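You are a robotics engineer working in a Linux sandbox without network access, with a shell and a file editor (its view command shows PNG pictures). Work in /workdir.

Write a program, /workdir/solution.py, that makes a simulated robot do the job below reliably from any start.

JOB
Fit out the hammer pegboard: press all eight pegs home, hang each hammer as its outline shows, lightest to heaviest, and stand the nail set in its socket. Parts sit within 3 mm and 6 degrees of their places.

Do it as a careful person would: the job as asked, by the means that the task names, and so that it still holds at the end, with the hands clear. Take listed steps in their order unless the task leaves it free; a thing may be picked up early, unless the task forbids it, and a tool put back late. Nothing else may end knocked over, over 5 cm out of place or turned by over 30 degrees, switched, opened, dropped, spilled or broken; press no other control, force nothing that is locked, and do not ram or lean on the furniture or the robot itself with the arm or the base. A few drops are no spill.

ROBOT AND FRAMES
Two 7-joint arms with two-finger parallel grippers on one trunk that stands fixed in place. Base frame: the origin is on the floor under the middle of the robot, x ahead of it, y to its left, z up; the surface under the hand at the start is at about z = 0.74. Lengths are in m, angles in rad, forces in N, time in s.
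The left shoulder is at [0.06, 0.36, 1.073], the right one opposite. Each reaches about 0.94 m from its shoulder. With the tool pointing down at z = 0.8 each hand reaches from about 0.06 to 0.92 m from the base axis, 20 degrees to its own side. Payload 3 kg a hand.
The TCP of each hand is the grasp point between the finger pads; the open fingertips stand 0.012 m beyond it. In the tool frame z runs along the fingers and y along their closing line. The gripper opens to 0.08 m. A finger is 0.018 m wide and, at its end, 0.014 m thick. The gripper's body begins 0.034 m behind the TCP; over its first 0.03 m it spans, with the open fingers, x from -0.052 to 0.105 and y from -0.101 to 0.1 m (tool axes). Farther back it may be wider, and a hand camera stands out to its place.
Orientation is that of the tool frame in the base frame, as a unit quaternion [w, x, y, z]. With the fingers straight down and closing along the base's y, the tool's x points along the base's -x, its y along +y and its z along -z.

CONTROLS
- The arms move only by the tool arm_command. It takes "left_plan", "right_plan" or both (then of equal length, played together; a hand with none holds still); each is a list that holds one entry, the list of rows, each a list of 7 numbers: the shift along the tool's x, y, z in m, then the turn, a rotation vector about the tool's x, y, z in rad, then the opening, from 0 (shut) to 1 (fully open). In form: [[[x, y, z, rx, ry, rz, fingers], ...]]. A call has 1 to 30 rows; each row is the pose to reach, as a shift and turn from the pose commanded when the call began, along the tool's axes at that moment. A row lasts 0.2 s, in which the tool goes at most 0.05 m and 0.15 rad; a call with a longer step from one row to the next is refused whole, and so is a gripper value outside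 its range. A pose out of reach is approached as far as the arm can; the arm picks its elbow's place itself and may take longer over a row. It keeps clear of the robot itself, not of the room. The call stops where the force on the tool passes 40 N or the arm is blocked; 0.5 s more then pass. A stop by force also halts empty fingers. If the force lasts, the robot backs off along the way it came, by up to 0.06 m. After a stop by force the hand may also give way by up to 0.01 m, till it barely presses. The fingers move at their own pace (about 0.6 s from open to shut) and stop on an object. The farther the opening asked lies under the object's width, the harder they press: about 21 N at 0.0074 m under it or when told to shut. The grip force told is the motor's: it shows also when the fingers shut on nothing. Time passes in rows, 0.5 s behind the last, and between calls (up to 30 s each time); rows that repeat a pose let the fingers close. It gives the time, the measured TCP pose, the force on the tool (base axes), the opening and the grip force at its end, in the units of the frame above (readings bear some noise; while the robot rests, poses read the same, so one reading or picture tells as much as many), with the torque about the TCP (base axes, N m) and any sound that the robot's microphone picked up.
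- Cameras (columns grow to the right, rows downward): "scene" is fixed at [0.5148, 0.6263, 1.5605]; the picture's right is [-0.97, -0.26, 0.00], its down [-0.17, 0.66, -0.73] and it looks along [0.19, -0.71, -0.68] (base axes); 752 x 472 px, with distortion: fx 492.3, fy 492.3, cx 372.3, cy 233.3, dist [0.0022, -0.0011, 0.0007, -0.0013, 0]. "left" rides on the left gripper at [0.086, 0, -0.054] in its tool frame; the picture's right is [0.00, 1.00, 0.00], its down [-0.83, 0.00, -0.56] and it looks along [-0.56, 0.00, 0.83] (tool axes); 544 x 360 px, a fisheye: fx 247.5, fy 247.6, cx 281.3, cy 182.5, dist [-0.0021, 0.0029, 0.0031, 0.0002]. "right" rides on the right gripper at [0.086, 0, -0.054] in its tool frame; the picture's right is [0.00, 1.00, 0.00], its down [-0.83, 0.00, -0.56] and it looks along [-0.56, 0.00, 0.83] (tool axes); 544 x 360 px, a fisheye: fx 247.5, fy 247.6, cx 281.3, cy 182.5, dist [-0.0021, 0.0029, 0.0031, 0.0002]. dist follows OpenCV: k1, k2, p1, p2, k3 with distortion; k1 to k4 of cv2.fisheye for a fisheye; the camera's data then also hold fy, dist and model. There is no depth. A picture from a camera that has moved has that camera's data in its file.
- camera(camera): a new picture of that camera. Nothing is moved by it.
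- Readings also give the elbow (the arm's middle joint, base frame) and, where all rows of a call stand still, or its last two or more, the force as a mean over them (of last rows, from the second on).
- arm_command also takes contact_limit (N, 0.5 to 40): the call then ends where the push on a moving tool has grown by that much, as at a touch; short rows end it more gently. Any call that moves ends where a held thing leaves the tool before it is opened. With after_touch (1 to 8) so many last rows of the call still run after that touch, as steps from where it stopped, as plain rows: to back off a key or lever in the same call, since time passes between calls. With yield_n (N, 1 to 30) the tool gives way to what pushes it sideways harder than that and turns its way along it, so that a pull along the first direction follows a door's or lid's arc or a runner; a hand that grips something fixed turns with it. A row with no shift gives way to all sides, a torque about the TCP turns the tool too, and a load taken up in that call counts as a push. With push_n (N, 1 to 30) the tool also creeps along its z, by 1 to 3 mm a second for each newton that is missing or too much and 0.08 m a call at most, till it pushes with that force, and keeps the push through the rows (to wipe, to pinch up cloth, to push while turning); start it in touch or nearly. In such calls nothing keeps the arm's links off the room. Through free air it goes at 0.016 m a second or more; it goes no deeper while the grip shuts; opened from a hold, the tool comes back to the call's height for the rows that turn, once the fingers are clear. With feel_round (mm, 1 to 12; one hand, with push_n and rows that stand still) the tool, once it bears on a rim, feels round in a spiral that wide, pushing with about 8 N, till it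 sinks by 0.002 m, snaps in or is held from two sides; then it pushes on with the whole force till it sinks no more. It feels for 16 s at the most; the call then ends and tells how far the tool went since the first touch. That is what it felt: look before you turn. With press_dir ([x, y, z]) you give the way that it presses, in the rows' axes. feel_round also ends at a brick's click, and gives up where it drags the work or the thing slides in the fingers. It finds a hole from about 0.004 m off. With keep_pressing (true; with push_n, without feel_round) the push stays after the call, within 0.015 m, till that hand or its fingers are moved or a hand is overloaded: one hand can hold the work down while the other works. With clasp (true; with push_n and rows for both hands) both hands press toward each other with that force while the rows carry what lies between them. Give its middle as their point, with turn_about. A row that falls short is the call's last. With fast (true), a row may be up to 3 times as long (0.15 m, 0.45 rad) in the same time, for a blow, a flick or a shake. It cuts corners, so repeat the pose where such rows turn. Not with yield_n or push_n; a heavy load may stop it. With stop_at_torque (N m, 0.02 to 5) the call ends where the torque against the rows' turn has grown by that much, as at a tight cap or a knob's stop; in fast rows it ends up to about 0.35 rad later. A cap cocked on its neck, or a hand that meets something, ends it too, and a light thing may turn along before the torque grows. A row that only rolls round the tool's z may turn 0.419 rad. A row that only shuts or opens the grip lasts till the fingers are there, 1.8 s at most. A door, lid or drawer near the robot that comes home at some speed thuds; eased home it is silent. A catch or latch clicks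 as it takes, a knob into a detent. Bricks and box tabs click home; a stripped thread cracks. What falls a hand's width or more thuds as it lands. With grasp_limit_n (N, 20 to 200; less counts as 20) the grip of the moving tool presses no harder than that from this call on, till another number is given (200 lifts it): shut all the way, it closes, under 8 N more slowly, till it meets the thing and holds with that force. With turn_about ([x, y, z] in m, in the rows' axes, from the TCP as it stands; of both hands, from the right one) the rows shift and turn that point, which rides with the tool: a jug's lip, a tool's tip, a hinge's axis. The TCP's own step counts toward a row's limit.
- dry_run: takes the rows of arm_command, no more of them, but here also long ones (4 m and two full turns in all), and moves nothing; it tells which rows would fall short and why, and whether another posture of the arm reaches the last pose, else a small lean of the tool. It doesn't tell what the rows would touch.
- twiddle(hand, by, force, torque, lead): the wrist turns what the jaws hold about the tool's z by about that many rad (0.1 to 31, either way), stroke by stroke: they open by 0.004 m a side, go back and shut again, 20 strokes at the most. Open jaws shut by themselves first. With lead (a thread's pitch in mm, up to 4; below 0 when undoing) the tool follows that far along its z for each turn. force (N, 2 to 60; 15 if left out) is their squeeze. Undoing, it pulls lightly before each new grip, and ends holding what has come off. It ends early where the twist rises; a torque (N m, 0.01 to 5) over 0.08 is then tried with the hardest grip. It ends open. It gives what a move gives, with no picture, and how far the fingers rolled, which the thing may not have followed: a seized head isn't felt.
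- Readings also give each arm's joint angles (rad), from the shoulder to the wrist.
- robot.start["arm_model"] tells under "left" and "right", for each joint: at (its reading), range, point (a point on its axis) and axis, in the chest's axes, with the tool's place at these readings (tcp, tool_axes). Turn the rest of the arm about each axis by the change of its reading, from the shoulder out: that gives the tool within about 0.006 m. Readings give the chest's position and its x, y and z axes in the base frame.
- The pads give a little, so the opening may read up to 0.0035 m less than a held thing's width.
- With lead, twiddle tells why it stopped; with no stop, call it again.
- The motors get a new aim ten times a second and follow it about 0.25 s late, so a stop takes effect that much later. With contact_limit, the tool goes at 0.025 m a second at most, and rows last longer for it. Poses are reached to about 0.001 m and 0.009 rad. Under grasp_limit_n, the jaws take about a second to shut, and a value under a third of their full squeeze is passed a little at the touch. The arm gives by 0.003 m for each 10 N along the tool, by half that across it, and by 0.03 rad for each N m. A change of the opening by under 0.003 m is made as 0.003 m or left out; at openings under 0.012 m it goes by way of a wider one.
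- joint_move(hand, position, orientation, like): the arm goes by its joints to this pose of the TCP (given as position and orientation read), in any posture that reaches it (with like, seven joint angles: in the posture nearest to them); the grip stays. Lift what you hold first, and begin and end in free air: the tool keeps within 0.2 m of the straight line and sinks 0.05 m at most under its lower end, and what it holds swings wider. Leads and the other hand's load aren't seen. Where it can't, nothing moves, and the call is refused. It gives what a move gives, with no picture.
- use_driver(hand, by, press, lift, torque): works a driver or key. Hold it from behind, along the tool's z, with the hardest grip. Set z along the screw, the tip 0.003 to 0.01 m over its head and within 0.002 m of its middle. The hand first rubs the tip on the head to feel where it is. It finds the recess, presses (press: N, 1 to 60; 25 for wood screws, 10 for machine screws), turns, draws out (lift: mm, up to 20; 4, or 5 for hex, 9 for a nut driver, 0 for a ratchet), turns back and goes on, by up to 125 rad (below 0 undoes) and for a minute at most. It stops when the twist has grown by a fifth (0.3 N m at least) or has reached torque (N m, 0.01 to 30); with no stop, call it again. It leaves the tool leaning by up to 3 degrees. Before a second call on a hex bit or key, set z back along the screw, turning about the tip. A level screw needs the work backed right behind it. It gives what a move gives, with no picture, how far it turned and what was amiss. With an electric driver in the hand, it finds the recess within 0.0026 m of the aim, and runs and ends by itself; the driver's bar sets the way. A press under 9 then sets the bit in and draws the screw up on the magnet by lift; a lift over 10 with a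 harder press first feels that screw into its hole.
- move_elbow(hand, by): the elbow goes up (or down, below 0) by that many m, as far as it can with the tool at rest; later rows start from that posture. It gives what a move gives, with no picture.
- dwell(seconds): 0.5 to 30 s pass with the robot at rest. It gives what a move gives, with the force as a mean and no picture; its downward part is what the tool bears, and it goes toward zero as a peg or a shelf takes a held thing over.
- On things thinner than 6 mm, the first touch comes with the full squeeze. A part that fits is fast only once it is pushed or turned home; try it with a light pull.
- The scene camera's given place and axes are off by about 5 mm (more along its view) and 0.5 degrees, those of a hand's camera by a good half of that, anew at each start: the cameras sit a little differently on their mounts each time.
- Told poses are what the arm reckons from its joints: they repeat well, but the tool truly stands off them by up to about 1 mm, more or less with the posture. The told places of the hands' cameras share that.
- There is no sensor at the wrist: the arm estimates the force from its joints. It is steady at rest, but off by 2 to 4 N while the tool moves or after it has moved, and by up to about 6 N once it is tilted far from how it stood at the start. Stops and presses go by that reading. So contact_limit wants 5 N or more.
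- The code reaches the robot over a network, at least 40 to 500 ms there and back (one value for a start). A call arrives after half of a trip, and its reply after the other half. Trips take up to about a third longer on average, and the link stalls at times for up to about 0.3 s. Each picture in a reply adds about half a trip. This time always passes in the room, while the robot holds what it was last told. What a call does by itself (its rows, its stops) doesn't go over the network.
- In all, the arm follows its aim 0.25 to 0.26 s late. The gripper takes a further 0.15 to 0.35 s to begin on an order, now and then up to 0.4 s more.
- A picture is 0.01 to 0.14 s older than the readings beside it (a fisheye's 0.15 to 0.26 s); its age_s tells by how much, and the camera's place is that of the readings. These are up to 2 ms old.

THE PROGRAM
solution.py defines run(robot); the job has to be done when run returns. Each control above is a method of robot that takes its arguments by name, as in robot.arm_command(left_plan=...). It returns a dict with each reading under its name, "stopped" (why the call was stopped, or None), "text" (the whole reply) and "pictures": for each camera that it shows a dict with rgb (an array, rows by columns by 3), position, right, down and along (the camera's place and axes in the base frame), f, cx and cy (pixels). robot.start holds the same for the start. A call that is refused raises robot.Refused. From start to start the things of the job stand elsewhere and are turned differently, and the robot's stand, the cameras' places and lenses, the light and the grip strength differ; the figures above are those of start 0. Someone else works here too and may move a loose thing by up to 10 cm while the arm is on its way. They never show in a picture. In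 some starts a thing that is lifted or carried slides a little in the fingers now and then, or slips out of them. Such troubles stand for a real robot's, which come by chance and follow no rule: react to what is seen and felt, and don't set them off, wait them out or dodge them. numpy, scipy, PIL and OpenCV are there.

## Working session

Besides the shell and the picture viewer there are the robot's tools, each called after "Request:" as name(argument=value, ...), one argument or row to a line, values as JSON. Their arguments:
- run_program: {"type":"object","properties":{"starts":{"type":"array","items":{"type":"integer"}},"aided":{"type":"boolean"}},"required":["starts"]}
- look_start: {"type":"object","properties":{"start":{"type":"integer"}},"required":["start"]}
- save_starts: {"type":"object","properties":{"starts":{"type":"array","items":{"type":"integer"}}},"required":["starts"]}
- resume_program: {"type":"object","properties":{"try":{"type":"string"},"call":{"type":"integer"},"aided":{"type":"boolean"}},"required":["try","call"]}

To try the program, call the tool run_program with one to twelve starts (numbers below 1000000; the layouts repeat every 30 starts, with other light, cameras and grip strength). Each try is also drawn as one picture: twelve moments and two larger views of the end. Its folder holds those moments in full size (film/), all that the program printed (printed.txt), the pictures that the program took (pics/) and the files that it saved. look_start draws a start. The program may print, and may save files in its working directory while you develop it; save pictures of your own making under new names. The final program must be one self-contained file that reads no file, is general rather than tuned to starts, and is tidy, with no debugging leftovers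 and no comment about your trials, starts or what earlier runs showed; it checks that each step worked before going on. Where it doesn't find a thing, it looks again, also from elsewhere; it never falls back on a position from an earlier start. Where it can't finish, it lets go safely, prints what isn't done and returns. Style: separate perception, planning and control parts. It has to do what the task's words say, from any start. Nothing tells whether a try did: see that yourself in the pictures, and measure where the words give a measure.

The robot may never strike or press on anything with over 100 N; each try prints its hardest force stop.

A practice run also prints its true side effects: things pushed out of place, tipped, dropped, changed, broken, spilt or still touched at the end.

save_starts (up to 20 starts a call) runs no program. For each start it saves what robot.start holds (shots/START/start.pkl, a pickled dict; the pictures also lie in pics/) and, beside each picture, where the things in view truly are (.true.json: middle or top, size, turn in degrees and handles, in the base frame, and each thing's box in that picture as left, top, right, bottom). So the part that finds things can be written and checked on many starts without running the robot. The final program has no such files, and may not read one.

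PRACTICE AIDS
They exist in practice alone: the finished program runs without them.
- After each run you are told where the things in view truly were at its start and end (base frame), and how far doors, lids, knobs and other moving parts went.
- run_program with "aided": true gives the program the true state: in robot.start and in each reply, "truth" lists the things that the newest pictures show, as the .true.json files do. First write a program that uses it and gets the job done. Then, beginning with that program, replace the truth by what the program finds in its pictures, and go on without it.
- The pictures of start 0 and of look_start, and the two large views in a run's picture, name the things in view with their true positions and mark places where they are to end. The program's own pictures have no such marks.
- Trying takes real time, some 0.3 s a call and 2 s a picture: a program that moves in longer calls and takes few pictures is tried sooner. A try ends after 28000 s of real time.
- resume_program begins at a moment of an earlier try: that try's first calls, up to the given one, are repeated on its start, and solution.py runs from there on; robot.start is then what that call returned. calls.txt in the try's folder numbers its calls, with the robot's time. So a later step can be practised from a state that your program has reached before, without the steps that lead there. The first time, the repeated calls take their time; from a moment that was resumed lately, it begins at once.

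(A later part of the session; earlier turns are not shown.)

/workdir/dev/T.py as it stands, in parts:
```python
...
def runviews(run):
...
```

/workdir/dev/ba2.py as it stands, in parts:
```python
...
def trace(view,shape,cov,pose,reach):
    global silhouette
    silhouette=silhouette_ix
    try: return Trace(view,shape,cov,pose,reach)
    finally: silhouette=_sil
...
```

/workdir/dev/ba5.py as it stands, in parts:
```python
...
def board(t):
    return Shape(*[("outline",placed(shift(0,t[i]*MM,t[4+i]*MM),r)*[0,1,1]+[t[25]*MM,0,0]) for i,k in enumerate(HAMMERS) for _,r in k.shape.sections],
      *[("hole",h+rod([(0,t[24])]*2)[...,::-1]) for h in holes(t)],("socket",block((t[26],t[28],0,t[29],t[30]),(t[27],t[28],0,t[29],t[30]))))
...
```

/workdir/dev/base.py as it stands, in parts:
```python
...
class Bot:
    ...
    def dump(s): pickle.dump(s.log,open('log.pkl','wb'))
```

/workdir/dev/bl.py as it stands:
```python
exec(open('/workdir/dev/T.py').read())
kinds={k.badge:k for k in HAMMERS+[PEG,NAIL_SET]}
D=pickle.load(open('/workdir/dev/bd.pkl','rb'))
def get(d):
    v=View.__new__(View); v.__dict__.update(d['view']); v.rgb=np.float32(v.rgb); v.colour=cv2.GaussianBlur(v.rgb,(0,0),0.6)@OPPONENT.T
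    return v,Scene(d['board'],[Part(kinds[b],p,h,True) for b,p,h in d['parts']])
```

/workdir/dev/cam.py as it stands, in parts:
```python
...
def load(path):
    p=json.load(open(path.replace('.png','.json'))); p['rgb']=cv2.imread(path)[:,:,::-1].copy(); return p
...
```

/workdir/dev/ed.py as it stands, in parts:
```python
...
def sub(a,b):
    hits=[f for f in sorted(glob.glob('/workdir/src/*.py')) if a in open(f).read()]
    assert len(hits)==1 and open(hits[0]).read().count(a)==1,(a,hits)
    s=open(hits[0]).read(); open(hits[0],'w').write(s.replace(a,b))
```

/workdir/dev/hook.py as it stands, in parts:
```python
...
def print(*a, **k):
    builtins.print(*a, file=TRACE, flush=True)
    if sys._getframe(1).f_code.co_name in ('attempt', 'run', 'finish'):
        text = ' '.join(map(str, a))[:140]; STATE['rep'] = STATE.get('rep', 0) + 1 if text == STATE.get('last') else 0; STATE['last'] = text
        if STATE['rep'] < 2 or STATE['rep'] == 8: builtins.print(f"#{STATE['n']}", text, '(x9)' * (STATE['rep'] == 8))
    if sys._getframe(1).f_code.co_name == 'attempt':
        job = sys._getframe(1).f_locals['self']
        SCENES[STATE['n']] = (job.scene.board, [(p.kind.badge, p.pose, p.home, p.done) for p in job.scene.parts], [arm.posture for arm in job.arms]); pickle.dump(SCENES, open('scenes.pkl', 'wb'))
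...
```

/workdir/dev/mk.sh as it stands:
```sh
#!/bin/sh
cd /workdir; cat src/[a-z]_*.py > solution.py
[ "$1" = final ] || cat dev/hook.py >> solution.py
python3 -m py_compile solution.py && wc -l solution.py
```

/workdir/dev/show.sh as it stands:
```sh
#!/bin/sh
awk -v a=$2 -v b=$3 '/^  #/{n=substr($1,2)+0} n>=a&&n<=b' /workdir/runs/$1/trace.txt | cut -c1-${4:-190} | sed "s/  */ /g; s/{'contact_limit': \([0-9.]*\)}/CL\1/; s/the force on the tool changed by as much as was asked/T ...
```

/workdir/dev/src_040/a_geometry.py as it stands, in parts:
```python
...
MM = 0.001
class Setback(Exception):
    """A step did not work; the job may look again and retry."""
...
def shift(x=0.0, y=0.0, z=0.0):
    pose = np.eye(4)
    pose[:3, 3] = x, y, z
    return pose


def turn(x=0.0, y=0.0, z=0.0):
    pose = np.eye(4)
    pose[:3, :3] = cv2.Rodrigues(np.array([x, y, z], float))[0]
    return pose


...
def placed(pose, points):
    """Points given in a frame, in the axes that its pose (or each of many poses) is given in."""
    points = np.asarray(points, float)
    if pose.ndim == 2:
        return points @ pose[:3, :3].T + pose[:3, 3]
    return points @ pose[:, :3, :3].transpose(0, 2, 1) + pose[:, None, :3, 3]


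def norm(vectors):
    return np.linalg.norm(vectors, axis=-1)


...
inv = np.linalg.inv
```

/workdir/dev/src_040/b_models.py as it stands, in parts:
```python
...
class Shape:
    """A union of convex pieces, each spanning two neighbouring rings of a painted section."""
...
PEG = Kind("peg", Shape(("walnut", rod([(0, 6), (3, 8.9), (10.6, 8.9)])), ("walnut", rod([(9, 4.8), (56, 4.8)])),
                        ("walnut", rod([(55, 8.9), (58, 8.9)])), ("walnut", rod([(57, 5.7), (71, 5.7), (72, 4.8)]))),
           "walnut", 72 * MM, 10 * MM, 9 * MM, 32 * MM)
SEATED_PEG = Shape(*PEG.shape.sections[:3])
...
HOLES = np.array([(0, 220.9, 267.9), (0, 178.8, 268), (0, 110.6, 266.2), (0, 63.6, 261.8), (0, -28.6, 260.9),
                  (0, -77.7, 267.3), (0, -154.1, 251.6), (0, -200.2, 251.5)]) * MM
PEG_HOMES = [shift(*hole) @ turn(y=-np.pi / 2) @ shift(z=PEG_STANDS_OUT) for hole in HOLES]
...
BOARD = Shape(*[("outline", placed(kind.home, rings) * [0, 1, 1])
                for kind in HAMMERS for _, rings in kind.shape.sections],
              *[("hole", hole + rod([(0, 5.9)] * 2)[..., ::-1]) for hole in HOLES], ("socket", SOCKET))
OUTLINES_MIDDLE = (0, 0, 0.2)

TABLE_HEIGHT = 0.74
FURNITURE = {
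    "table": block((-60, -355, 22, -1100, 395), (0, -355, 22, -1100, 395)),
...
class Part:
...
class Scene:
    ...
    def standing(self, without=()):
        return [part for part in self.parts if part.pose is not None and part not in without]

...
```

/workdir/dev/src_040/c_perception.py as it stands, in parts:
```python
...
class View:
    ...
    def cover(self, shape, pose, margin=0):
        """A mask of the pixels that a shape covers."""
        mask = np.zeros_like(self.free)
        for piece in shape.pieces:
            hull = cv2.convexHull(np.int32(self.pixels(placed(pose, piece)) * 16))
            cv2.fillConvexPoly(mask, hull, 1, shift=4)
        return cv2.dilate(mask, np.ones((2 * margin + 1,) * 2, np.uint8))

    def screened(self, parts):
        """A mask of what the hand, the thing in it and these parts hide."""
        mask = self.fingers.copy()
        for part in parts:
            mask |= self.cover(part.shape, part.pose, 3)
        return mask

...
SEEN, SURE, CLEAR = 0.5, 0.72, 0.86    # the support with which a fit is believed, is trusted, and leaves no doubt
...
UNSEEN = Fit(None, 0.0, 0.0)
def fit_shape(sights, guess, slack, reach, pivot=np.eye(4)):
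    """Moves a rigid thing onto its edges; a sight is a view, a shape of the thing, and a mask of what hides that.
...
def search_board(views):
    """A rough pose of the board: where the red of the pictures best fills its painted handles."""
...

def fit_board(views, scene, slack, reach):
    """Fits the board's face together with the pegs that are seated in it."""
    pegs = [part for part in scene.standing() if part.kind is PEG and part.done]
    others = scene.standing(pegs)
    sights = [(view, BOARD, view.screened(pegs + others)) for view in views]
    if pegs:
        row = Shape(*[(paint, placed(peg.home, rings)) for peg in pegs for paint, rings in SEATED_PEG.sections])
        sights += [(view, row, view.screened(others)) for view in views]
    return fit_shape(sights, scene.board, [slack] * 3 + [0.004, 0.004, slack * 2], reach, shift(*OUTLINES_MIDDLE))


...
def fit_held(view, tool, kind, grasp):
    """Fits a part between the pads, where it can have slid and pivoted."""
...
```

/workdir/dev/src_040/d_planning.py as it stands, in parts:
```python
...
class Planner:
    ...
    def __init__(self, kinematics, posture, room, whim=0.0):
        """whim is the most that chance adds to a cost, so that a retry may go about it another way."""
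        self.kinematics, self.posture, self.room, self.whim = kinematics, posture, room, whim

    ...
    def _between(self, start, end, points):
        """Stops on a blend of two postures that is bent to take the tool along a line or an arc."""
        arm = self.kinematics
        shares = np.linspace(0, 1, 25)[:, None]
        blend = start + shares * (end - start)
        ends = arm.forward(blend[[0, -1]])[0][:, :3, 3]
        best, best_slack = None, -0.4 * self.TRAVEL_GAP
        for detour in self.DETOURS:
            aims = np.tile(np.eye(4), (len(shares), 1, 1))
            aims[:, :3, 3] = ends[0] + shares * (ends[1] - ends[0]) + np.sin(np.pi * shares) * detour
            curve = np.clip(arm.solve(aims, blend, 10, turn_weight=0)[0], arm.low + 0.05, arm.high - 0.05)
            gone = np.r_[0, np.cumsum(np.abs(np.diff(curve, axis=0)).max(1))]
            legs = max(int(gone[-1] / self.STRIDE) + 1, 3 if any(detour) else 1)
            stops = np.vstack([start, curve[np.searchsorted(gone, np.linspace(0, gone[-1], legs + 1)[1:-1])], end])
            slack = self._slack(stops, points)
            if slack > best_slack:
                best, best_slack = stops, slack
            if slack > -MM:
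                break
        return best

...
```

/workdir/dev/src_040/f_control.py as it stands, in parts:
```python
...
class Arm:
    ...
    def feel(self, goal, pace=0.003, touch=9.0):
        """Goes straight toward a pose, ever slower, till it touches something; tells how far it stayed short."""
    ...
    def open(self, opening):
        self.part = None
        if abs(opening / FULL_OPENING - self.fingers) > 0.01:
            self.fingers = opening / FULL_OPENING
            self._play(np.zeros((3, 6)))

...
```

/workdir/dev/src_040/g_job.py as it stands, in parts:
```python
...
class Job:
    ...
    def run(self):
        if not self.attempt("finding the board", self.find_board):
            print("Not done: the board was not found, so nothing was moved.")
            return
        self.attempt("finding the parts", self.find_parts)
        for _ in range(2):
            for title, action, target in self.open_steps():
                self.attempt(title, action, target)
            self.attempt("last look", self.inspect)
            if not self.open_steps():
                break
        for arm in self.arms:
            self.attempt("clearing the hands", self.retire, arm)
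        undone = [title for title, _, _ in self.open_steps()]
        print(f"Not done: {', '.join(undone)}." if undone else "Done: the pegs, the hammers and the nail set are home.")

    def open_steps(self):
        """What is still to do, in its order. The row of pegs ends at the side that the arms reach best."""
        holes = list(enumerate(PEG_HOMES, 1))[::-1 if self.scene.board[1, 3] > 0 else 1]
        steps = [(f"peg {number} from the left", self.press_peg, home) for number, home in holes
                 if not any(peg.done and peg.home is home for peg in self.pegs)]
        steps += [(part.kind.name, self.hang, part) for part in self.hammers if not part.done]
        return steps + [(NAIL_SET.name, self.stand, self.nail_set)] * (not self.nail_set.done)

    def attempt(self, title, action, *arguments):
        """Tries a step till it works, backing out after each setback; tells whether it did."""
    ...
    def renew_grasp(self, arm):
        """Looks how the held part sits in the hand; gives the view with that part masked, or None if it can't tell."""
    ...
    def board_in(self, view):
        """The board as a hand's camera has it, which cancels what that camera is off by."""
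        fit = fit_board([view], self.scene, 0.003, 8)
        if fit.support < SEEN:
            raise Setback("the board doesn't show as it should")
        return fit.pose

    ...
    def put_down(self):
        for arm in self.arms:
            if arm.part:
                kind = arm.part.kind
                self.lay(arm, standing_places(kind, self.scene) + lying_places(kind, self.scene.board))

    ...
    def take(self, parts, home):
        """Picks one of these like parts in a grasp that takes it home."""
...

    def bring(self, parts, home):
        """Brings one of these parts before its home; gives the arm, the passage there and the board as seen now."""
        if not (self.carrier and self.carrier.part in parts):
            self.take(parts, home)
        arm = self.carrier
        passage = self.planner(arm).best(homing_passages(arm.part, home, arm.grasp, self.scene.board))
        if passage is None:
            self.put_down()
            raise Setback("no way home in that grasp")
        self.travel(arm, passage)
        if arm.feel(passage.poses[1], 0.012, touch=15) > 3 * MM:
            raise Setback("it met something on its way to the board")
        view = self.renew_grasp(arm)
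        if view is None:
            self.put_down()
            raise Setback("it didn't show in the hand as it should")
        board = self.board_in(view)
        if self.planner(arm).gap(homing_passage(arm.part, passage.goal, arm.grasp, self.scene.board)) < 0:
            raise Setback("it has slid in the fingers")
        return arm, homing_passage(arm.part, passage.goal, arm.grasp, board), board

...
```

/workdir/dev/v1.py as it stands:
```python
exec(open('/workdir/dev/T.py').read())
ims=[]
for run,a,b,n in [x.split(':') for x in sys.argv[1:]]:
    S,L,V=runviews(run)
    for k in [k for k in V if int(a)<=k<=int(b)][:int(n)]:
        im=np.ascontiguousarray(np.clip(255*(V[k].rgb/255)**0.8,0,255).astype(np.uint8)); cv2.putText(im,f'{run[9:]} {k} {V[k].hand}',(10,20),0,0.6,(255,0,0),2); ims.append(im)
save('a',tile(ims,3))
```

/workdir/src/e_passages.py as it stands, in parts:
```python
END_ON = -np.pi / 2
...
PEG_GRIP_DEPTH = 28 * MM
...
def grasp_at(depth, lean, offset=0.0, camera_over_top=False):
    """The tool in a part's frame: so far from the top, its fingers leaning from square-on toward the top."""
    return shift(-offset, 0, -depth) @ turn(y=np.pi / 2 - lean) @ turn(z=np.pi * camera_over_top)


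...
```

View /workdir/view/a.png

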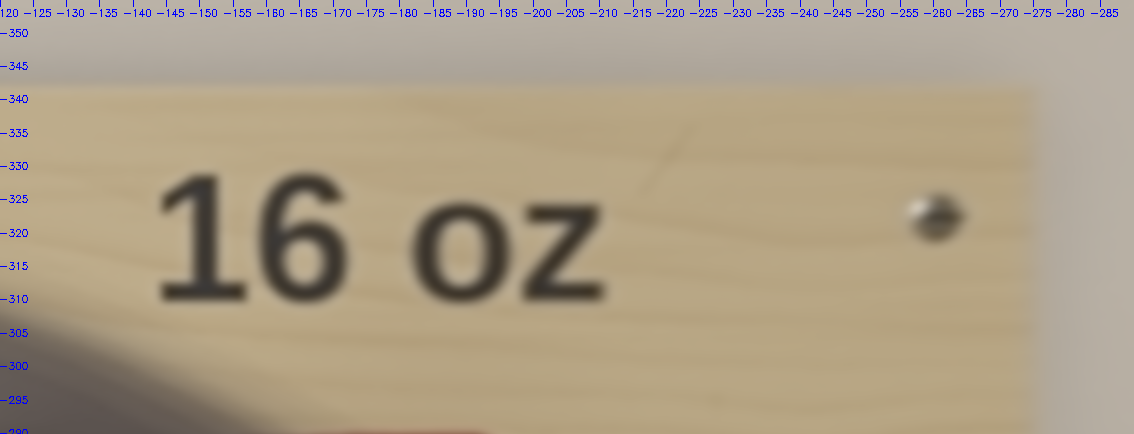

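```bash
cd /workdir && cat > dev/b3.py <<'EOF'
exec(open('/workdir/dev/bl.py').read())
ring=np.vstack([np.linspace(a,b,20,endpoint=False) for a,b in zip(*[np.roll([(0,-275,0),(0,264,0),(0,264,342),(0,-275,342)],k,0) for k in (0,-1)])])*MM
RIM=Shape(("plywood",[ring]*2))
def fb(v,scene,slack,reach,rim,guess=None):
    views=[v]
    pegs=[p for p in scene.standing() if p.kind is PEG and p.done]; others=scene.standing(pegs)
    sights=[(v,s,v.screened(pegs+others)) for s in [BOARD]+[RIM]*rim]
    row=Shape(*[(paint,placed(peg.home,rings)) for peg in pegs for paint,rings in SEATED_PEG.sections])
    sights+=[(v,row,v.screened(others))]
    return fit_shape(sights,scene.board if guess is None else guess,[slack]*3+[0.004,0.004,slack*2],reach,shift(*OUTLINES_MIDDLE))
if __name__=='__main__':
  b=sys.argv[1]; sel=[d for d in D if d['badge']==b][::int(sys.argv[2])]
  offs=[(0,0,0),(0,4,4),(2,-4,4),(-2,4,-4),(0,-4,-4)]
  for name,reach,rim in (('old',8,0),('rim8',8,1),('rim14',14,1)):
    S_=[];E=[];t=time.time()
    for d in sel:
        v,sc=get(d); home=kinds[b].home[:3,3]-[0,0,0.03]
        fs=[fb(v,sc,0.003,reach,rim,shift(*np.array(o)*MM)@sc.board) for o in offs]
        P=np.array([placed(f.pose,home) for f in fs])*1000; s=[f.support for f in fs]
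        S_.append(s); E.append(P-P[np.argmax(s)]); d[name]=(P[np.argmax(s)],max(s))
    S_=np.array(S_);E=np.array(E)
    print(name,'first s',np.percentile(S_[:,0],[0,5,25,50]).round(2),'best s',np.percentile(S_.max(1),[0,5,25,50]).round(2),'yz err>1mm',(norm(E[...,1:])>1).mean(0).round(2),'rms',np.sqrt((E**2).mean((0,1))).round(2),'%.2fs'%((time.time()-t)/len(sel)/5),flush=True)
  dd=np.array([d['rim14'][0]-d['old'][0] for d in sel]); print('rim-old',dd.mean(0).round(2),dd.std(0).round(2),abs(dd).max(0).round(2))
EOF
(python3 dev/b3.py white 1 > /tmp/w.txt &  python3 dev/b3.py red 1 > /tmp/r.txt; wait); cat /tmp/w.txt /tmp/r.txt
```

```text
old first s [0.46 0.5  0.91 0.97] best s [0.82 0.85 0.92 0.97] yz err>1mm [0.12 0.03 0.43 0.45 0.36] rms [2.16 2.85 2.78] 0.13s
rim8 first s [0.72 0.91 0.95 0.97] best s [0.72 0.91 0.95 0.97] yz err>1mm [0.01 0.02 0.1  0.14 0.12] rms [1.4  1.13 1.6 ] 0.22s
rim14 first s [0.72 0.91 0.95 0.97] best s [0.72 0.91 0.95 0.97] yz err>1mm [0.   0.   0.   0.06 0.  ] rms [1.05 0.61 0.29] 0.22s
rim-old [-0.03  0.09  0.22] [0.74 0.25 0.3 ] [2.91 1.95 1.7 ]
old first s [0.89 0.92 0.94 0.95] best s [0.91 0.93 0.94 0.95] yz err>1mm [0.   0.04 0.66 0.22 0.2 ] rms [1.01 2.07 1.84] 0.14s
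rim8 first s [0.89 0.92 0.95 0.96] best s [0.9  0.92 0.95 0.96] yz err>1mm [0.   0.03 0.45 0.11 0.3 ] rms [1.01 1.5  1.56] 0.20s
rim14 first s [0.88 0.92 0.94 0.96] best s [0.91 0.92 0.95 0.96] yz err>1mm [0.   0.   0.01 0.   0.03] rms [0.31 0.25 0.34] 0.28s
rim-old [-0.63 -0.36  0.13] [0.21 0.11 0.38] [1.17 0.6  1.16]
```

```bash
cd /workdir && cat > dev/b4.py <<'EOF'
__name__='x'
exec(open('/workdir/dev/b3.py').read())
import re
boards={d['run']:d['board'] for d in D}; del D
runs=[r for r in boards if r[:3] in('027','030','033','043')][int(sys.argv[1])::2]
R=[]
for run in runs:
    S,L,V=runviews(run); board=boards[run]; n=0; done=[]
    Ls=open(f'/workdir/runs/{run}/trace.txt').read().split('\n')
    for i,l in enumerate(Ls):
        m=re.match(r'  #(\d+) t=\d+ \w+ (\w)',l)
        if m: n=int(m.group(1))
        if l.startswith('fit_board') and Ls[i-1].startswith('fit_held walnut') and n+2 in V:
            v=V[n+2]; tip=placed(inv(board)@v.tool,(0,0,0.044)); k=norm(HOLES[:,1:]-tip[1:]).argmin()
            if k in done: continue
            sc=Scene(board,[Part(PEG,board@PEG_HOMES[j],PEG_HOMES[j],True) for j in done]); done.append(k)
            fh=max([fit_held(v,v.tool,PEG,grasp_at(PEG_GRIP_DEPTH,END_ON+t)) for t in (0,0.2,-0.2)],key=lambda f:f.support)
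            v.fingers|=v.cover(PEG.shape,fh.pose,4)
            a=fb(v,sc,0.003,8,0); b=fb(v,sc,0.003,14,1); c=fb(v,sc,0.003,8,0,b.pose); e=fb(v,sc,0.003,20,1)
            # where the tip was once the peg was home
            m=next((j for j in range(n+2,n+12) if 'snap' in L[j][2].get('text','')),None)
            R.append([k,a.support,b.support,c.support,e.support,*np.concatenate([placed(f.pose,HOLES[k])-placed(a.pose,HOLES[k]) for f in (b,c,e)])*1000])
pickle.dump(np.array(R),open(f'/tmp/p{sys.argv[1]}.pkl','wb'))
EOF
(python3 dev/b4.py 0 & python3 dev/b4.py 1; wait); python3 - <<'EOF'
import pickle,numpy as np
np.set_printoptions(precision=2,suppress=True,linewidth=200)
R=np.vstack([pickle.load(open(f'/tmp/p{k}.pkl','rb')) for k in (0,1)]); print(len(R))
print('support old, rim14, two-stage, rim20\n',np.percentile(R[:,1:5],[0,1,5,25,50],axis=0))
print('mean',R[:,5:].mean(0),'\nstd',R[:,5:].std(0),'\nmax',abs(R[:,5:]).max(0))
for k in range(8): print(k,R[R[:,0]==k,5:8].mean(0),R[R[:,0]==k,5:8].std(0))
EOF
```

```text
Traceback (most recent call last):
  File "/workdir/dev/b4.py", line 19, in <module>
    a=fb(v,sc,0.003,8,0); b=fb(v,sc,0.003,14,1); c=fb(v,sc,0.003,8,0,b.pose); e=fb(v,sc,0.003,20,1)
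  File "<string>", line 8, in fb
  File "/workdir/src/b_models.py", line 18, in __init__
    self.points = np.vstack(self.pieces)
                  ~~~~~~~~~^^^^^^^^^^^^^
ValueError: need at least one array to concatenate
Traceback (most recent call last):
  File "/workdir/dev/b4.py", line 19, in <module>
    a=fb(v,sc,0.003,8,0); b=fb(v,sc,0.003,14,1); c=fb(v,sc,0.003,8,0,b.pose); e=fb(v,sc,0.003,20,1)
  File "<string>", line 8, in fb
  File "/workdir/src/b_models.py", line 18, in __init__
    self.points = np.vstack(self.pieces)
                  ~~~~~~~~~^^^^^^^^^^^^^
ValueError: need at least one array to concatenate
Traceback (most recent call last):
  File "<stdin>", line 3, in <module>
FileNotFoundError: [Errno 2] No such file or directory: '/tmp/p0.pkl'
```

```bash
cd /workdir && python3 - <<'EOF'
s=open('dev/b3.py').read()
s=s.replace("""    row=Shape(*[(paint,placed(peg.home,rings)) for peg in pegs for paint,rings in SEATED_PEG.sections])
    sights+=[(v,row,v.screened(others))]""","""    if pegs: sights+=[(v,Shape(*[(paint,placed(peg.home,rings)) for peg in pegs for paint,rings in SEATED_PEG.sections]),v.screened(others))]""")
open('dev/b3.py','w').write(s)
EOF
(python3 dev/b4.py 0 & python3 dev/b4.py 1; wait); python3 - <<'EOF'
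import pickle,numpy as np
np.set_printoptions(precision=2,suppress=True,linewidth=200)
R=np.vstack([pickle.load(open(f'/tmp/p{k}.pkl','rb')) for k in (0,1)]); print(len(R))
print('support old, rim14, two-stage, rim20\n',np.percentile(R[:,1:5],[0,1,5,25,50],axis=0))
print('mean',R[:,5:].mean(0),'\nstd',R[:,5:].std(0),'\nmax',abs(R[:,5:]).max(0))
for k in range(8): print(k,R[R[:,0]==k,5:8].mean(0),R[R[:,0]==k,5:8].std(0))
EOF
```

```text
296
support old, rim14, two-stage, rim20
 [[0.78 0.8  0.78 0.8 ]
 [0.85 0.85 0.85 0.84]
 [0.9  0.87 0.9  0.87]
 [0.94 0.92 0.94 0.92]
 [0.97 0.94 0.96 0.94]]
mean [ 0.37  0.07 -0.1   0.02 -0.01 -0.01  0.37  0.07 -0.1 ] 
std [0.34 0.27 0.12 0.08 0.04 0.02 0.34 0.27 0.12] 
max [1.83 0.88 0.39 0.61 0.25 0.11 1.83 0.88 0.39]
0 [ 0.46  0.3  -0.26] [0.42 0.2  0.08]
1 [ 0.3   0.22 -0.11] [0.14 0.13 0.08]
2 [ 0.1   0.05 -0.01] [0.08 0.07 0.04]
3 [0.1  0.   0.02] [0.23 0.13 0.09]
4 [ 0.38 -0.09 -0.12] [0.28 0.15 0.07]
5 [ 0.73 -0.36 -0.09] [0.51 0.36 0.15]
6 [ 0.51  0.23 -0.14] [0.13 0.11 0.08]
7 [ 0.37  0.22 -0.08] [0.08 0.07 0.05]
```

```bash
cd /workdir && cat > dev/b5.py <<'EOF'
__name__='x'
exec(open('/workdir/dev/b3.py').read())
b=sys.argv[1]; sel=[d for d in D if d['badge']==b]
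offs=[(0,0,0),(0,4,4),(2,-4,4),(-2,4,-4),(0,-4,-4)]
for name,reach in (('r14',14),('r20',20)):
    S_=[];E=[];X=[]
    for d in sel:
        v,sc=get(d); home=kinds[b].home[:3,3]-[0,0,0.03]
        f1=[fb(v,sc,0.003,reach,1,shift(*np.array(o)*MM)@sc.board) for o in offs]
        fs=[fb(v,sc,0.003,3,0,f.pose) for f in f1]
        P=np.array([placed(f.pose,home) for f in fs])*1000; s=[f.support for f in fs]; P1=np.array([placed(f.pose,home) for f in f1])*1000
        S_.append(s); E.append(P-P[np.argmax(s)]); X.append(P[0]-P1[0])
        if (d['run'].startswith('043') or s[0]<0.85 or f1[0].support<0.88) and reach==20: print(d['run'],d['n'],'old',d['old'][0],'rim %.2f'%f1[0].support,'two %.2f v %.2f'%(s[0],fs[0].visible),(P1[0]-placed(sc.board,home)*1000).round(1),(P[0]-placed(sc.board,home)*1000).round(1))
    S_=np.array(S_);E=np.array(E);X=np.array(X)
    print(name,'first s',np.percentile(S_[:,0],[0,5,25,50]).round(2),'yz err>1mm',(norm(E[...,1:])>1).mean(0).round(2),'rms',np.sqrt((E**2).mean((0,1))).round(2),'second-first',X.mean(0).round(2),X.std(0).round(2),abs(X).max(0).round(2),flush=True)
EOF
(python3 dev/b5.py white > /tmp/w.txt &  python3 dev/b5.py red > /tmp/r.txt; wait); cat /tmp/w.txt /tmp/r.txt
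```

```text
r14 first s [0.81 0.84 0.92 0.97] yz err>1mm [0.   0.   0.   0.06 0.  ] rms [1.19 0.66 0.22] second-first [ 0.2  -0.03 -0.21] [0.74 0.19 0.24] [2.04 0.57 0.79]
024_start30014 363 old 0.82 rim 0.91 two 0.84 v 0.12 [ 1.5 -0.2  0.1] [ 1.8 -0.2 -0.1]
026_start9 427 old 0.75 rim 0.90 two 0.83 v 0.11 [-0.2  0.   0.8] [0.9 0.1 0.2]
027_start44104 395 old 0.86 rim 0.91 two 0.85 v 0.13 [ 1.2 -0.9  0.1] [ 1.1 -1.   0.2]
027_start46146 346 old 0.79 rim 0.91 two 0.82 v 0.09 [0.5 0.2 1.1] [1.9 0.3 0.6]
027_start49209 363 old 0.97 rim 0.72 two 0.97 v 0.10 [ 2.1  0.6 -0. ] [ 3.4  0.8 -0.6]
029_start13 387 old 0.89 rim 0.92 two 0.84 v 0.09 [ 2.7  1.2 -0.4] [ 3.5  1.3 -0.9]
033_start70380 413 old 0.74 rim 0.90 two 0.78 v 0.06 [0.3 0.9 1.8] [-0.4  0.3  1. ]
037_start9 365 old 0.79 rim 0.92 two 0.83 v 0.11 [ 0.3 -0.6  0.7] [ 1.4 -0.4  0.1]
043_start106126 381 old 0.5 rim 0.94 two 0.82 v 0.07 [1.3 3.7 4.9] [3.1 4.1 4.8]
043_start106126 386 old 0.5 rim 0.96 two 0.91 v 0.07 [0.9 4.  5.1] [-0.2  3.6  5. ]
043_start106126 391 old 0.49 rim 0.96 two 0.89 v 0.07 [1. 4. 5.] [-0.2  3.7  5. ]
043_start106126 396 old 0.48 rim 0.96 two 0.89 v 0.06 [0.8 4.2 5.3] [-0.5  3.8  5.3]
043_start106126 401 old 0.44 rim 0.96 two 0.91 v 0.06 [0.8 4.5 5.1] [-0.5  4.1  5.1]
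043_start106126 406 old 0.45 rim 0.96 two 0.89 v 0.06 [0.9 4.1 5. ] [-0.3  3.7  5.1]
043_start106126 411 old 0.48 rim 0.96 two 0.90 v 0.07 [0.9 4.  5.3] [-0.2  3.7  5.3]
043_start106126 416 old 0.48 rim 0.96 two 0.87 v 0.06 [0.7 4.3 5.1] [-0.5  3.9  5.2]
043_start106126 421 old 0.47 rim 0.96 two 0.88 v 0.06 [0.9 4.4 5.3] [-0.2  4.1  5.3]
043_start106126 426 old 0.43 rim 0.96 two 0.89 v 0.06 [0.8 4.3 5. ] [-0.3  4.   5.1]
043_start106126 497 old 0.34 rim 0.95 two 0.84 v 0.06 [1.1 3.8 5.1] [1.9 3.8 4.8]
r20 first s [0.78 0.84 0.92 0.96] yz err>1mm [0.   0.   0.   0.03 0.  ] rms [0.99 0.46 0.17] second-first [ 0.2  -0.03 -0.21] [0.74 0.19 0.24] [2.05 0.65 0.79]
r14 first s [0.9  0.92 0.94 0.95] yz err>1mm [0.   0.   0.01 0.   0.03] rms [0.36 0.26 0.34] second-first [ 0.52  0.35 -0.23] [0.18 0.09 0.33] [0.91 0.55 1.02]
043_start106126 456 old 0.99 rim 0.98 two 0.99 v 0.18 [1.  3.9 5.4] [0.8 3.8 4.9]
r20 first s [0.88 0.92 0.93 0.95] yz err>1mm [0.   0.   0.01 0.   0.01] rms [0.33 0.19 0.23] second-first [ 0.53  0.35 -0.22] [0.18 0.09 0.33] [0.88 0.53 0.98]
```

```bash
cd /workdir && cat dev/ed.py && python3 - <<'EOF'
exec(open('/workdir/dev/ed.py').read())
sub('''OUTLINES_MIDDLE = (0, 0, 0.2)
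''','''OUTLINES_MIDDLE = (0, 0, 0.2)
CORNERS = np.array([(0, -275, 0), (0, 263.5, 0), (0, 263.5, 342), (0, -275, 342)]) * MM
RIM = Shape(("plywood", [np.vstack(np.linspace(CORNERS, np.roll(CORNERS, 1, axis=0), 20, endpoint=False))] * 2))
''')
sub('''    """Fits the board's face together with the pegs that are seated in it."""
''','''    """Fits the board's face together with the pegs that are seated in it.

    Its rim is faint but shows when little else does, so it serves to find the board and not to pin it down.
    """
''')
sub('''    sights = [(view, BOARD, view.screened(pegs + others)) for view in views]
''','''    sights = [(view, BOARD, view.screened(pegs + others)) for view in views]
    rims = [(view, RIM, covered) for view, _, covered in sights]
''')
sub('''    return fit_shape(sights, scene.board, [slack] * 3 + [0.004, 0.004, slack * 2], reach, shift(*OUTLINES_MIDDLE))
''','''    slacks, middle = np.array([slack] * 3 + [0.004, 0.004, slack * 2]), shift(*OUTLINES_MIDDLE)
    rough = fit_shape(sights + rims, scene.board, slacks, reach, middle)
    return fit_shape(sights, rough.pose, slacks / 2, 4, middle)
''')
sub('''def fit_board(views, scene, slack, reach):''','''def fit_board(views, scene, slack=0.003, reach=20):''')
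sub('''        fit = fit_board([view], self.scene, 0.003, 8)
''','''        fit = fit_board([view], self.scene)
''')
sub('''        for _ in range(2):
            for title, action, target in self.open_steps():
                self.attempt(title, action, target)
''','''        for last_round in (False, True):
            for title, action, target in self.open_steps():
                if not self.attempt(title, action, target) and not last_round:
                    break    # what comes after a step waits till that is given up
''')
sub('''        """Brings one of these parts before its home; gives the arm, the passage there and the board as seen now."""
        if not (self.carrier and self.carrier.part in parts):
            self.take(parts, home)
''','''        """Brings one of these parts before its home; gives the arm, the passage there and the board as seen now.

        A retry goes on with the part that is in the hand, but every fourth one takes it anew.
        """
        if not (self.carrier and self.carrier.part in parts and self.setbacks % 4):
            self.take(parts, home)
''')
sub('''        if arm.feel(passage.poses[1], 0.012, touch=15) > 3 * MM:
            raise Setback("it met something on its way to the board")
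        view = self.renew_grasp(arm)
        if view is None:
            self.put_down()
            raise Setback("it didn't show in the hand as it should")
        board = self.board_in(view)
''','''        board = self.line_up(arm, passage)
''')
sub('''    def bring(self, parts, home):''','''    def line_up(self, arm, passage):
        """Looks at the held part and its home from close by, else from further back; gives the board as seen."""
        for pose in passage.poses[1::-1]:
            if arm.feel(pose, 0.012, touch=15) > 3 * MM:
                raise Setback("it met something on its way to the board")
            view = self.renew_grasp(arm)
            fit = fit_board([view], self.scene) if view else UNSEEN
            if fit.support >= SEEN:
                return fit.pose
        self.put_down()
        raise Setback("it didn't show before the board as it should")

    def bring(self, parts, home):''')
sub('''        for detour in self.DETOURS:
''','''        for detour in np.roll(self.DETOURS, -int(self.whim), axis=0):
''')
sub('''        """whim is the most that chance adds to a cost, so that a retry may go about it another way."""''',
'''        """whim lets a retry go another way: chance adds up to that to a cost, and so many detours are put last."""''')
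EOF
dev/mk.sh; diff -r src dev/src_040 | grep -c '^[<>]'
```

```text
import glob
def sub(a,b):
    hits=[f for f in sorted(glob.glob('/workdir/src/*.py')) if a in open(f).read()]
    assert len(hits)==1 and open(hits[0]).read().count(a)==1,(a,hits)
    s=open(hits[0]).read(); open(hits[0],'w').write(s.replace(a,b))
2067 solution.py
52
```

```bash
cd /workdir && cat > dev/b6.py <<'EOF'
exec(open('/workdir/dev/T.py').read())
OLD={}
for f in sorted(glob.glob('/workdir/dev/src_040/[a-z]_*.py')): exec(open(f).read(),OLD)
ofit=OLD['fit_board']
def setb(p):
    x,y,_=placed(p,OUTLINES_MIDDLE); return shift(x,y,TABLE_HEIGHT)@turn(z=np.arctan2(p[1,0],p[0,0]))
R=[]
runs=[f.split('/')[3] for f in sorted(glob.glob('/workdir/runs/0[234]*/log.pkl')) if f.split('/')[3][:3] in ('024','027','030','033','043')][int(sys.argv[1])::2]
for run in runs:
    S,L,V=runviews(run); ks=sorted(V); vs=[V[k] for k in ks[:2]]; b0=search_board(vs); row=[]
    pegy=None
    for fb in (ofit,fit_board):
        sc=Scene(b0,[]); f1=fb(vs,sc,0.012,10); sc.board=setb(f1.pose); f2=fb([V[k] for k in ks[2:4]],sc,0.005,8); b=setb(f2.pose)
        row+=[f1.support,f2.support,b[0,3]*1000,b[1,3]*1000,np.degrees(b[1,0])]
    R.append(row)
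pickle.dump(np.array(R),open(f'/tmp/p{sys.argv[1]}.pkl','wb'))
EOF
(python3 dev/b6.py 0 & python3 dev/b6.py 1; wait); python3 - <<'EOF'
import pickle,numpy as np
np.set_printoptions(precision=2,suppress=True,linewidth=200)
R=np.vstack([pickle.load(open(f'/tmp/p{k}.pkl','rb')) for k in (0,1)]); print(len(R))
print(np.percentile(R[:,[0,5,1,6]],[0,5,25,50],axis=0))
d=R[:,7:]-R[:,2:5]; print(d.mean(0),d.std(0),abs(d).max(0)); print('yaw rms',np.sqrt((R[:,[4,9]]**2).mean(0)))
EOF
```

```text
50
[[0.83 0.81 0.75 0.75]
 [0.86 0.86 0.8  0.8 ]
 [0.97 0.97 0.96 0.96]
 [0.98 0.99 0.99 0.98]]
[-0.01 -0.    0.  ] [0.05 0.02 0.  ] [0.16 0.09 0.01]
yaw rms [0.19 0.18]
```

Request:
run_program(
  starts=[106126,103063],
)

```text
start 106126: the program ran to its end; ended at 970 s after 478 calls; force stops 0; side effects: none; picture: runs/044_start106126/film.png
truly, at the start (base frame, m): yellow tack hammer middle [0.758, -0.036, 0.748], turned -87.0 degrees; green curved claw hammer middle [0.753, -0.182, 0.751], turned -82.0 degrees; black straight claw hammer middle [0.744, 0.344, 0.752], turned -90.0 degrees; white cross peen hammer middle [0.731, 0.2, 0.753], turned -85.0 degrees; nail set middle [0.734, -0.284, 0.756], turned -90.0 degrees; hammer peg middle [0.672, 0.109, 0.782], turned -90.0 degrees; hammer peg middle [0.672, 0.061, 0.782], turned -90.0 degrees; hammer peg middle [0.714, 0.109, 0.782], turned -90.0 degrees; hammer peg middle [0.714, 0.061, 0.782], turned -90.0 degrees; hammer peg middle [0.756, 0.109, 0.782], turned -90.0 degrees; hammer peg middle [0.756, 0.061, 0.782], turned -90.0 degrees; hammer peg middle [0.798, 0.109, 0.782], turned -90.0 degrees; hammer peg middle [0.798, 0.061, 0.782], turned -90.0 degrees
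truly, at the end (base frame, m): yellow tack hammer middle [0.906, 0.288, 0.916], turned -91.0 degrees; green curved claw hammer middle [0.904, 0.171, 0.905], turned -90.0 degrees; black straight claw hammer middle [0.903, 0.029, 0.901], turned -90.0 degrees; white cross peen hammer middle [0.902, -0.096, 0.909], turned -90.0 degrees; nail set middle [0.891, -0.159, 0.877], turned -90.0 degrees; hammer peg middle [0.898, -0.069, 0.991], turned 91.0 degrees; hammer peg middle [0.898, -0.115, 0.991], turned 91.0 degrees; hammer peg middle [0.898, 0.056, 1.0], turned -4.0 degrees; hammer peg middle [0.898, 0.008, 1.007], turned 92.0 degrees; hammer peg middle [0.898, 0.148, 1.001], turned 90.0 degrees; hammer peg middle [0.898, 0.195, 1.006], turned -90.0 degrees; hammer peg middle [0.898, 0.264, 1.007], turned 91.0 degrees; hammer peg middle [0.898, 0.306, 1.007], turned -174.0 degrees
#237 4 oz tack hammer: things lie otherwise than they did 
#405 nail set: it slipped out of the fingers 
#424 nail set: things lie otherwise than they did 
#427 nail set: things lie otherwise than they did 
#478 Done: the pegs, the hammers and the nail set are home. 
#478 calls 478 t 969.9 cpu 93.607234298

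start 103063: the program ran to its end; ended at 812 s after 395 calls; force stops 0; side effects: none; picture: runs/044_start103063/film.png
truly, at the start (base frame, m): yellow tack hammer middle [0.652, -0.156, 0.748], turned -96.0 degrees; green curved claw hammer middle [0.695, -0.276, 0.751], turned -92.0 degrees; black straight claw hammer middle [0.718, 0.285, 0.752], turned -87.0 degrees; white cross peen hammer middle [0.684, 0.109, 0.753], turned -73.0 degrees; nail set middle [0.684, -0.384, 0.756], turned -90.0 degrees; hammer peg middle [0.622, 0.009, 0.782], turned -90.0 degrees; hammer peg middle [0.622, -0.039, 0.782], turned -90.0 degrees; hammer peg middle [0.664, 0.009, 0.782], turned -90.0 degrees; hammer peg middle [0.664, -0.039, 0.782], turned -90.0 degrees; hammer peg middle [0.706, 0.009, 0.782], turned -90.0 degrees; hammer peg middle [0.706, -0.039, 0.782], turned -90.0 degrees; hammer peg middle [0.748, 0.009, 0.782], turned -90.0 degrees; hammer peg middle [0.748, -0.039, 0.782], turned -90.0 degrees
truly, at the end (base frame, m): yellow tack hammer middle [0.856, 0.187, 0.917], turned -90.0 degrees; green curved claw hammer middle [0.853, 0.071, 0.905], turned -91.0 degrees; black straight claw hammer middle [0.853, -0.071, 0.901], turned -90.0 degrees; white cross peen hammer middle [0.85, -0.194, 0.909], turned -89.0 degrees; nail set middle [0.839, -0.26, 0.877], turned -90.0 degrees; hammer peg middle [0.848, 0.164, 1.008], turned 90.0 degrees; hammer peg middle [0.848, 0.206, 1.008], turned -90.0 degrees; hammer peg middle [0.848, 0.095, 1.006], turned 90.0 degrees; hammer peg middle [0.848, 0.049, 1.001], turned 89.0 degrees; hammer peg middle [0.848, -0.044, 1.001], turned 90.0 degrees; hammer peg middle [0.848, -0.093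, 1.007], turned -89.0 degrees; hammer peg middle [0.848, -0.215, 0.991], turned -88.0 degrees; hammer peg middle [0.848, -0.169, 0.991], turned -90.0 degrees
#395 Done: the pegs, the hammers and the nail set are home. 
#395 calls 395 t 811.8 cpu 68.824512121
```

```bash
cd /workdir && dev/show.sh 044_start106126 378 462 170; grep -h "fit_board" runs/044*/trace.txt | awk '{print $2}' | sort | head -5; python3 dev/v1.py 044_start106126:393:460:9
```

```text
 #378 t=783 joint r [728.8 39.8 913.2] F[-0.9, 0.1, -5.9] o19.7 
 #379 t=784 joint r [726.8 -4.4 952.1] F[-0.2, -1.1, -5.4] o19.7 
 #380 t=786 joint r [747.3 -47.5 966.9] F[-3.0, -0.3, -6.6] o19.7 
 #381 t=788 joint r [784. -91.1 965.9] F[-3.0, -0.2, -6.0] o19.7 
 #382 t=790 arm_c r [814.3 -91. 966.1] F[-2.6, -1.3, -6.9] o19.7 CL15 
fit_held white s=0.90 v=0.45 w=0.86 moved [-1.5 -0.1 0.6 0.2 12.7 0.9] (0.2s)
fit_board s=0.96 v=0.04 w=0.94 [921.8 88.7 743.7] yaw 0.39 (0.5s)
gap 2.8
 #385 t=793 arm_c r [818.3 -87.5 969.9] F[-2.9, -0.2, -6.5] o19.7 
 #386 t=799 arm_c r [897.9 -86.7 970.3] F[-0.8, -0.3, -6.9] o19.7 CL9.0 
 #387 t=801 arm_c r [897.9 -87.4 965.7] F[-1.5, -0.3, -5.5] o19.7 CL7 
 #388 t=802 arm_c r [898. -88.2 962.9] F[-1.8, -0.6, -5.4] o19.7 CL5 
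 #389 t=804 arm_c r [898. -88.2 962.9] F[-2.3, -1.4, -1.2] o42.9 
 #390 t=807 arm_c r [813.3 -88.2 962. ] F[-1.0, 0.2, -1.8] o42.9 
fit_placed white s=0.87 v=0.62 w=0.84 off [-0.7 -0.2 0.5 0.1 -2. 2.3] (0.2s)
misplacement 0.49 (0.0s)
plan_fetch right red cost 1.38 (0.6s)
 #393 t=811 arm_c r [813.3 -88.4 961.9] F[-1.0, 0.2, -1.8] o34.8 
 #394 t=813 joint r [ 799.7 -146.1 923.1] F[0.2, -1.1, 1.2] o34.8 
 #395 t=815 joint r [ 786.9 -195.3 889.4] F[-0.7, 1.7, 1.6] o34.8 
 #396 t=816 joint r [ 774.7 -243.9 856.1] F[1.8, 0.0, 0.4] o34.8 
 #397 t=818 joint r [ 763.9 -285. 828.3] F[-0.3, 0.1, 0.4] o34.8 
seen ['re 0.90/1.00']
update red [ 0. 0.7 0.2 -0.5 0. -0. ] 
gap 2.9
 #400 t=822 arm_c r [ 769.3 -284.1 794.1] F[-0.1, 1.1, -0.2] o34.8 CL15 
 #401 t=826 arm_c r [ 774.2 -284. 759.6] F[0.9, 0.4, 0.9] o34.8 CL9.0 
 #402 t=829 arm_c r [ 774.2 -284.2 759.7] F[0.6, -0.9, -0.2] o10.7 
 #403 t=830 arm_c r [ 775. -283.7 768.5] F[-0.6, 0.8, 0.6] o10.7 
 #404 t=831 arm_c r [ 774.9 -284. 779.1] F[-0.5, 1.7, -0.5] o10.7 
 #405 t=833 arm_c r [ 774.8 -284.2 839.1] F[0.2, -0.6, -0.9] o0.0 the held thing left the tool 
nail set: it slipped out of the fingers
 #406 t=834 arm_c r [ 774.8 -284.2 839.4] F[0.1, -0.6, -0.9] o0.0 
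 #407 t=837 joint r [ 615.9 -364.5 973.9] F[0.5, 0.0, -1.1] o0.0 
 #408 t=839 joint r [ 473.8 -436.9 1094.3] F[0.5, 1.9, -0.5] o0.0 
 #409 t=841 joint r [ 349.6 -499.8 1199.9] F[1.3, 0.4, -0.2] o0.0 
 #410 t=844 joint l [ 543.7 362.8 1088.1] F[0.0, -0.1, -2.6] o42.3 
 #411 t=845 joint l [736.4 226. 975.4] F[1.6, 2.2, 0.6] o42.3 
search_resting red s=0.46 v=0.49 w=0.43 (0.8s)
seen 
update red LOST 
 #414 t=851 joint l [ 526.8 373.9 1096.9] F[-0.3, 0.4, -1.3] o42.3 
 #415 t=853 joint l [ 349.8 499.9 1200.1] F[1.5, 2.0, -0.5] o42.3 
 #416 t=856 joint r [ 478.5 -353.3 1125.1] F[2.2, -0.5, -0.6] o0.0 
 #417 t=857 joint r [ 623.2 -185.1 1040.8] F[0.6, 1.2, 0.4] o0.0 
 #418 t=859 joint r [736.8 -54.8 975.5] F[1.2, 0.3, -1.3] o0.0 
search_resting red s=0.94 v=1.00 w=0.94 (1.2s)
seen 
update red FOUND 
plan_fetch right red cost 0.56 (0.4s)
 #421 t=865 arm_c r [737.4 -54.6 975.1] F[1.0, 0.7, 0.0] o35.1 
 #422 t=867 joint r [ 776. -282.4 827.6] F[-0.2, -0.6, 0.4] o35.1 
search_resting red s=0.87 v=1.00 w=0.86 (1.5s)
seen ['re 0.28/1.00']
update red [10.7 -6.4 0.2 13.5 16.1 1.9] 
nail set: things lie otherwise than they did
plan_fetch right red cost 0.73 (0.8s)
 #425 t=874 joint r [ 798.9 -283.2 824.3] F[0.8, 1.2, 0.3] o35.1 
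seen ['re 0.87/1.00']
update red [ -9.2 -0.6 -6.8 0.6 -16.2 0.1] 
nail set: things lie otherwise than they did
plan_fetch right red cost 0.73 (0.5s)
 #428 t=878 joint r [ 755. -284. 860.] F[0.7, 0.5, -0.7] o35.1 
 #429 t=879 joint r [ 748.6 -285. 858.3] F[1.8, 0.6, -0.6] o35.1 
 #430 t=881 joint r [ 772.6 -285.4 827.9] F[0.7, 0.9, 0.0] o35.1 
seen ['re 0.97/1.00']
update red [10.7 0.5 4.2 -0.4 16.2 -0.1] 
nail set: things lie otherwise than they did
plan_fetch right red cost 1.01 (0.7s)
 #433 t=886 joint r [ 701.9 -283.5 874.4] F[1.3, 0.1, 0.5] o35.1 
 #434 t=887 joint r [ 714.1 -283. 873.3] F[1.3, 0.7, -0.1] o35.1 
 #435 t=888 joint r [ 803.3 -283.5 824.4] F[0.1, 0.5, 1.0] o35.1 
seen ['re 0.97/1.00']
update red [ 0.3 -0.3 -0.5 0.2 2.7 0.1] 
gap 5.1
 #438 t=892 arm_c r [ 799.5 -284. 789.6] F[1.0, 0.0, -1.1] o35.1 CL15 
 #439 t=897 arm_c r [ 793.1 -284. 754.9] F[2.2, 1.3, -0.7] o35.1 CL9.0 
 #440 t=899 arm_c r [ 793.1 -284. 755. ] F[2.1, 2.1, -0.3] o10.4 
 #441 t=900 arm_c r [ 794.1 -283.8 765.2] F[1.3, 1.6, 0.2] o10.4 
 #442 t=901 arm_c r [ 794.1 -283.7 775. ] F[0.2, 1.6, -3.7] o10.4 
 #443 t=904 arm_c r [ 797.2 -283.4 835.2] F[-1.7, 0.6, -1.7] o10.4 
 #444 t=906 joint r [ 738. -256.2 900.3] F[2.3, 0.7, -0.8] o10.4 
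 #445 t=908 joint r [ 705.1 -230.3 952. ] F[0.7, 0.0, -0.7] o10.4 
 #446 t=909 joint r [ 711.2 -204.4 978.9] F[0.4, -0.8, -0.5] o10.4 
 #447 t=911 joint r [ 755. -178.4 983.1] F[-1.9, 0.5, -1.7] o10.4 
 #448 t=913 joint r [ 807.3 -158.1 977.4] F[-2.8, -0.7, -1.6] o10.4 
 #449 t=915 arm_c r [ 852.5 -158. 976.7] F[-3.4, 0.3, -1.3] o10.4 CL15 
fit_held red s=1.00 v=0.78 w=1.00 moved [-0.7 0. -0.8 0.2 -1.5 0. ] (0.1s)
fit_board s=0.47 v=0.10 w=0.41 [919.8 87.6 740.7] yaw 1.48 (0.5s)
 #452 t=920 arm_c r [ 806.8 -157.9 976.9] F[-0.8, 0.8, -1.8] o10.4 CL15 
fit_held red s=1.00 v=0.77 w=1.00 moved [-0.1 -0. -0.2 -0. -0.1 -0. ] (0.1s)
fit_board s=0.99 v=0.08 w=0.99 [919.8 90.2 743.8] yaw 0.64 (0.5s)
gap 5.0
 #455 t=924 arm_c r [ 882.7 -152.4 981.8] F[-1.8, -1.0, -1.9] o10.4 
 #456 t=930 arm_c r [ 883.5 -153. 926.4] F[-3.5, -1.4, 5.1] o10.4 CL9.0 
 #457 t=932 arm_c r [ 883.5 -153.1 926.4] F[-1.9, -0.1, -0.6] o35.4 
 #458 t=935 arm_c r [ 813.5 -153.1 923.2] F[-1.4, -2.0, -0.4] o35.4 
fit_placed red s=0.84 v=1.00 w=0.64 off [-0.4 -0.2 -0.2 0. -0.1 -0.1] (0.0s)
misplacement 0.15 (0.0s)
 #461 t=939 joint r [ 698. -240.5 992.2] F[0.2, -1.8, 0.6] o35.4 
 #462 t=940 joint r [ 581.9 -327. 1061.5] F[2.3, -0.1, -0.2] o35.4 
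s=0.47
s=0.83
s=0.92
s=0.92
s=0.92
```

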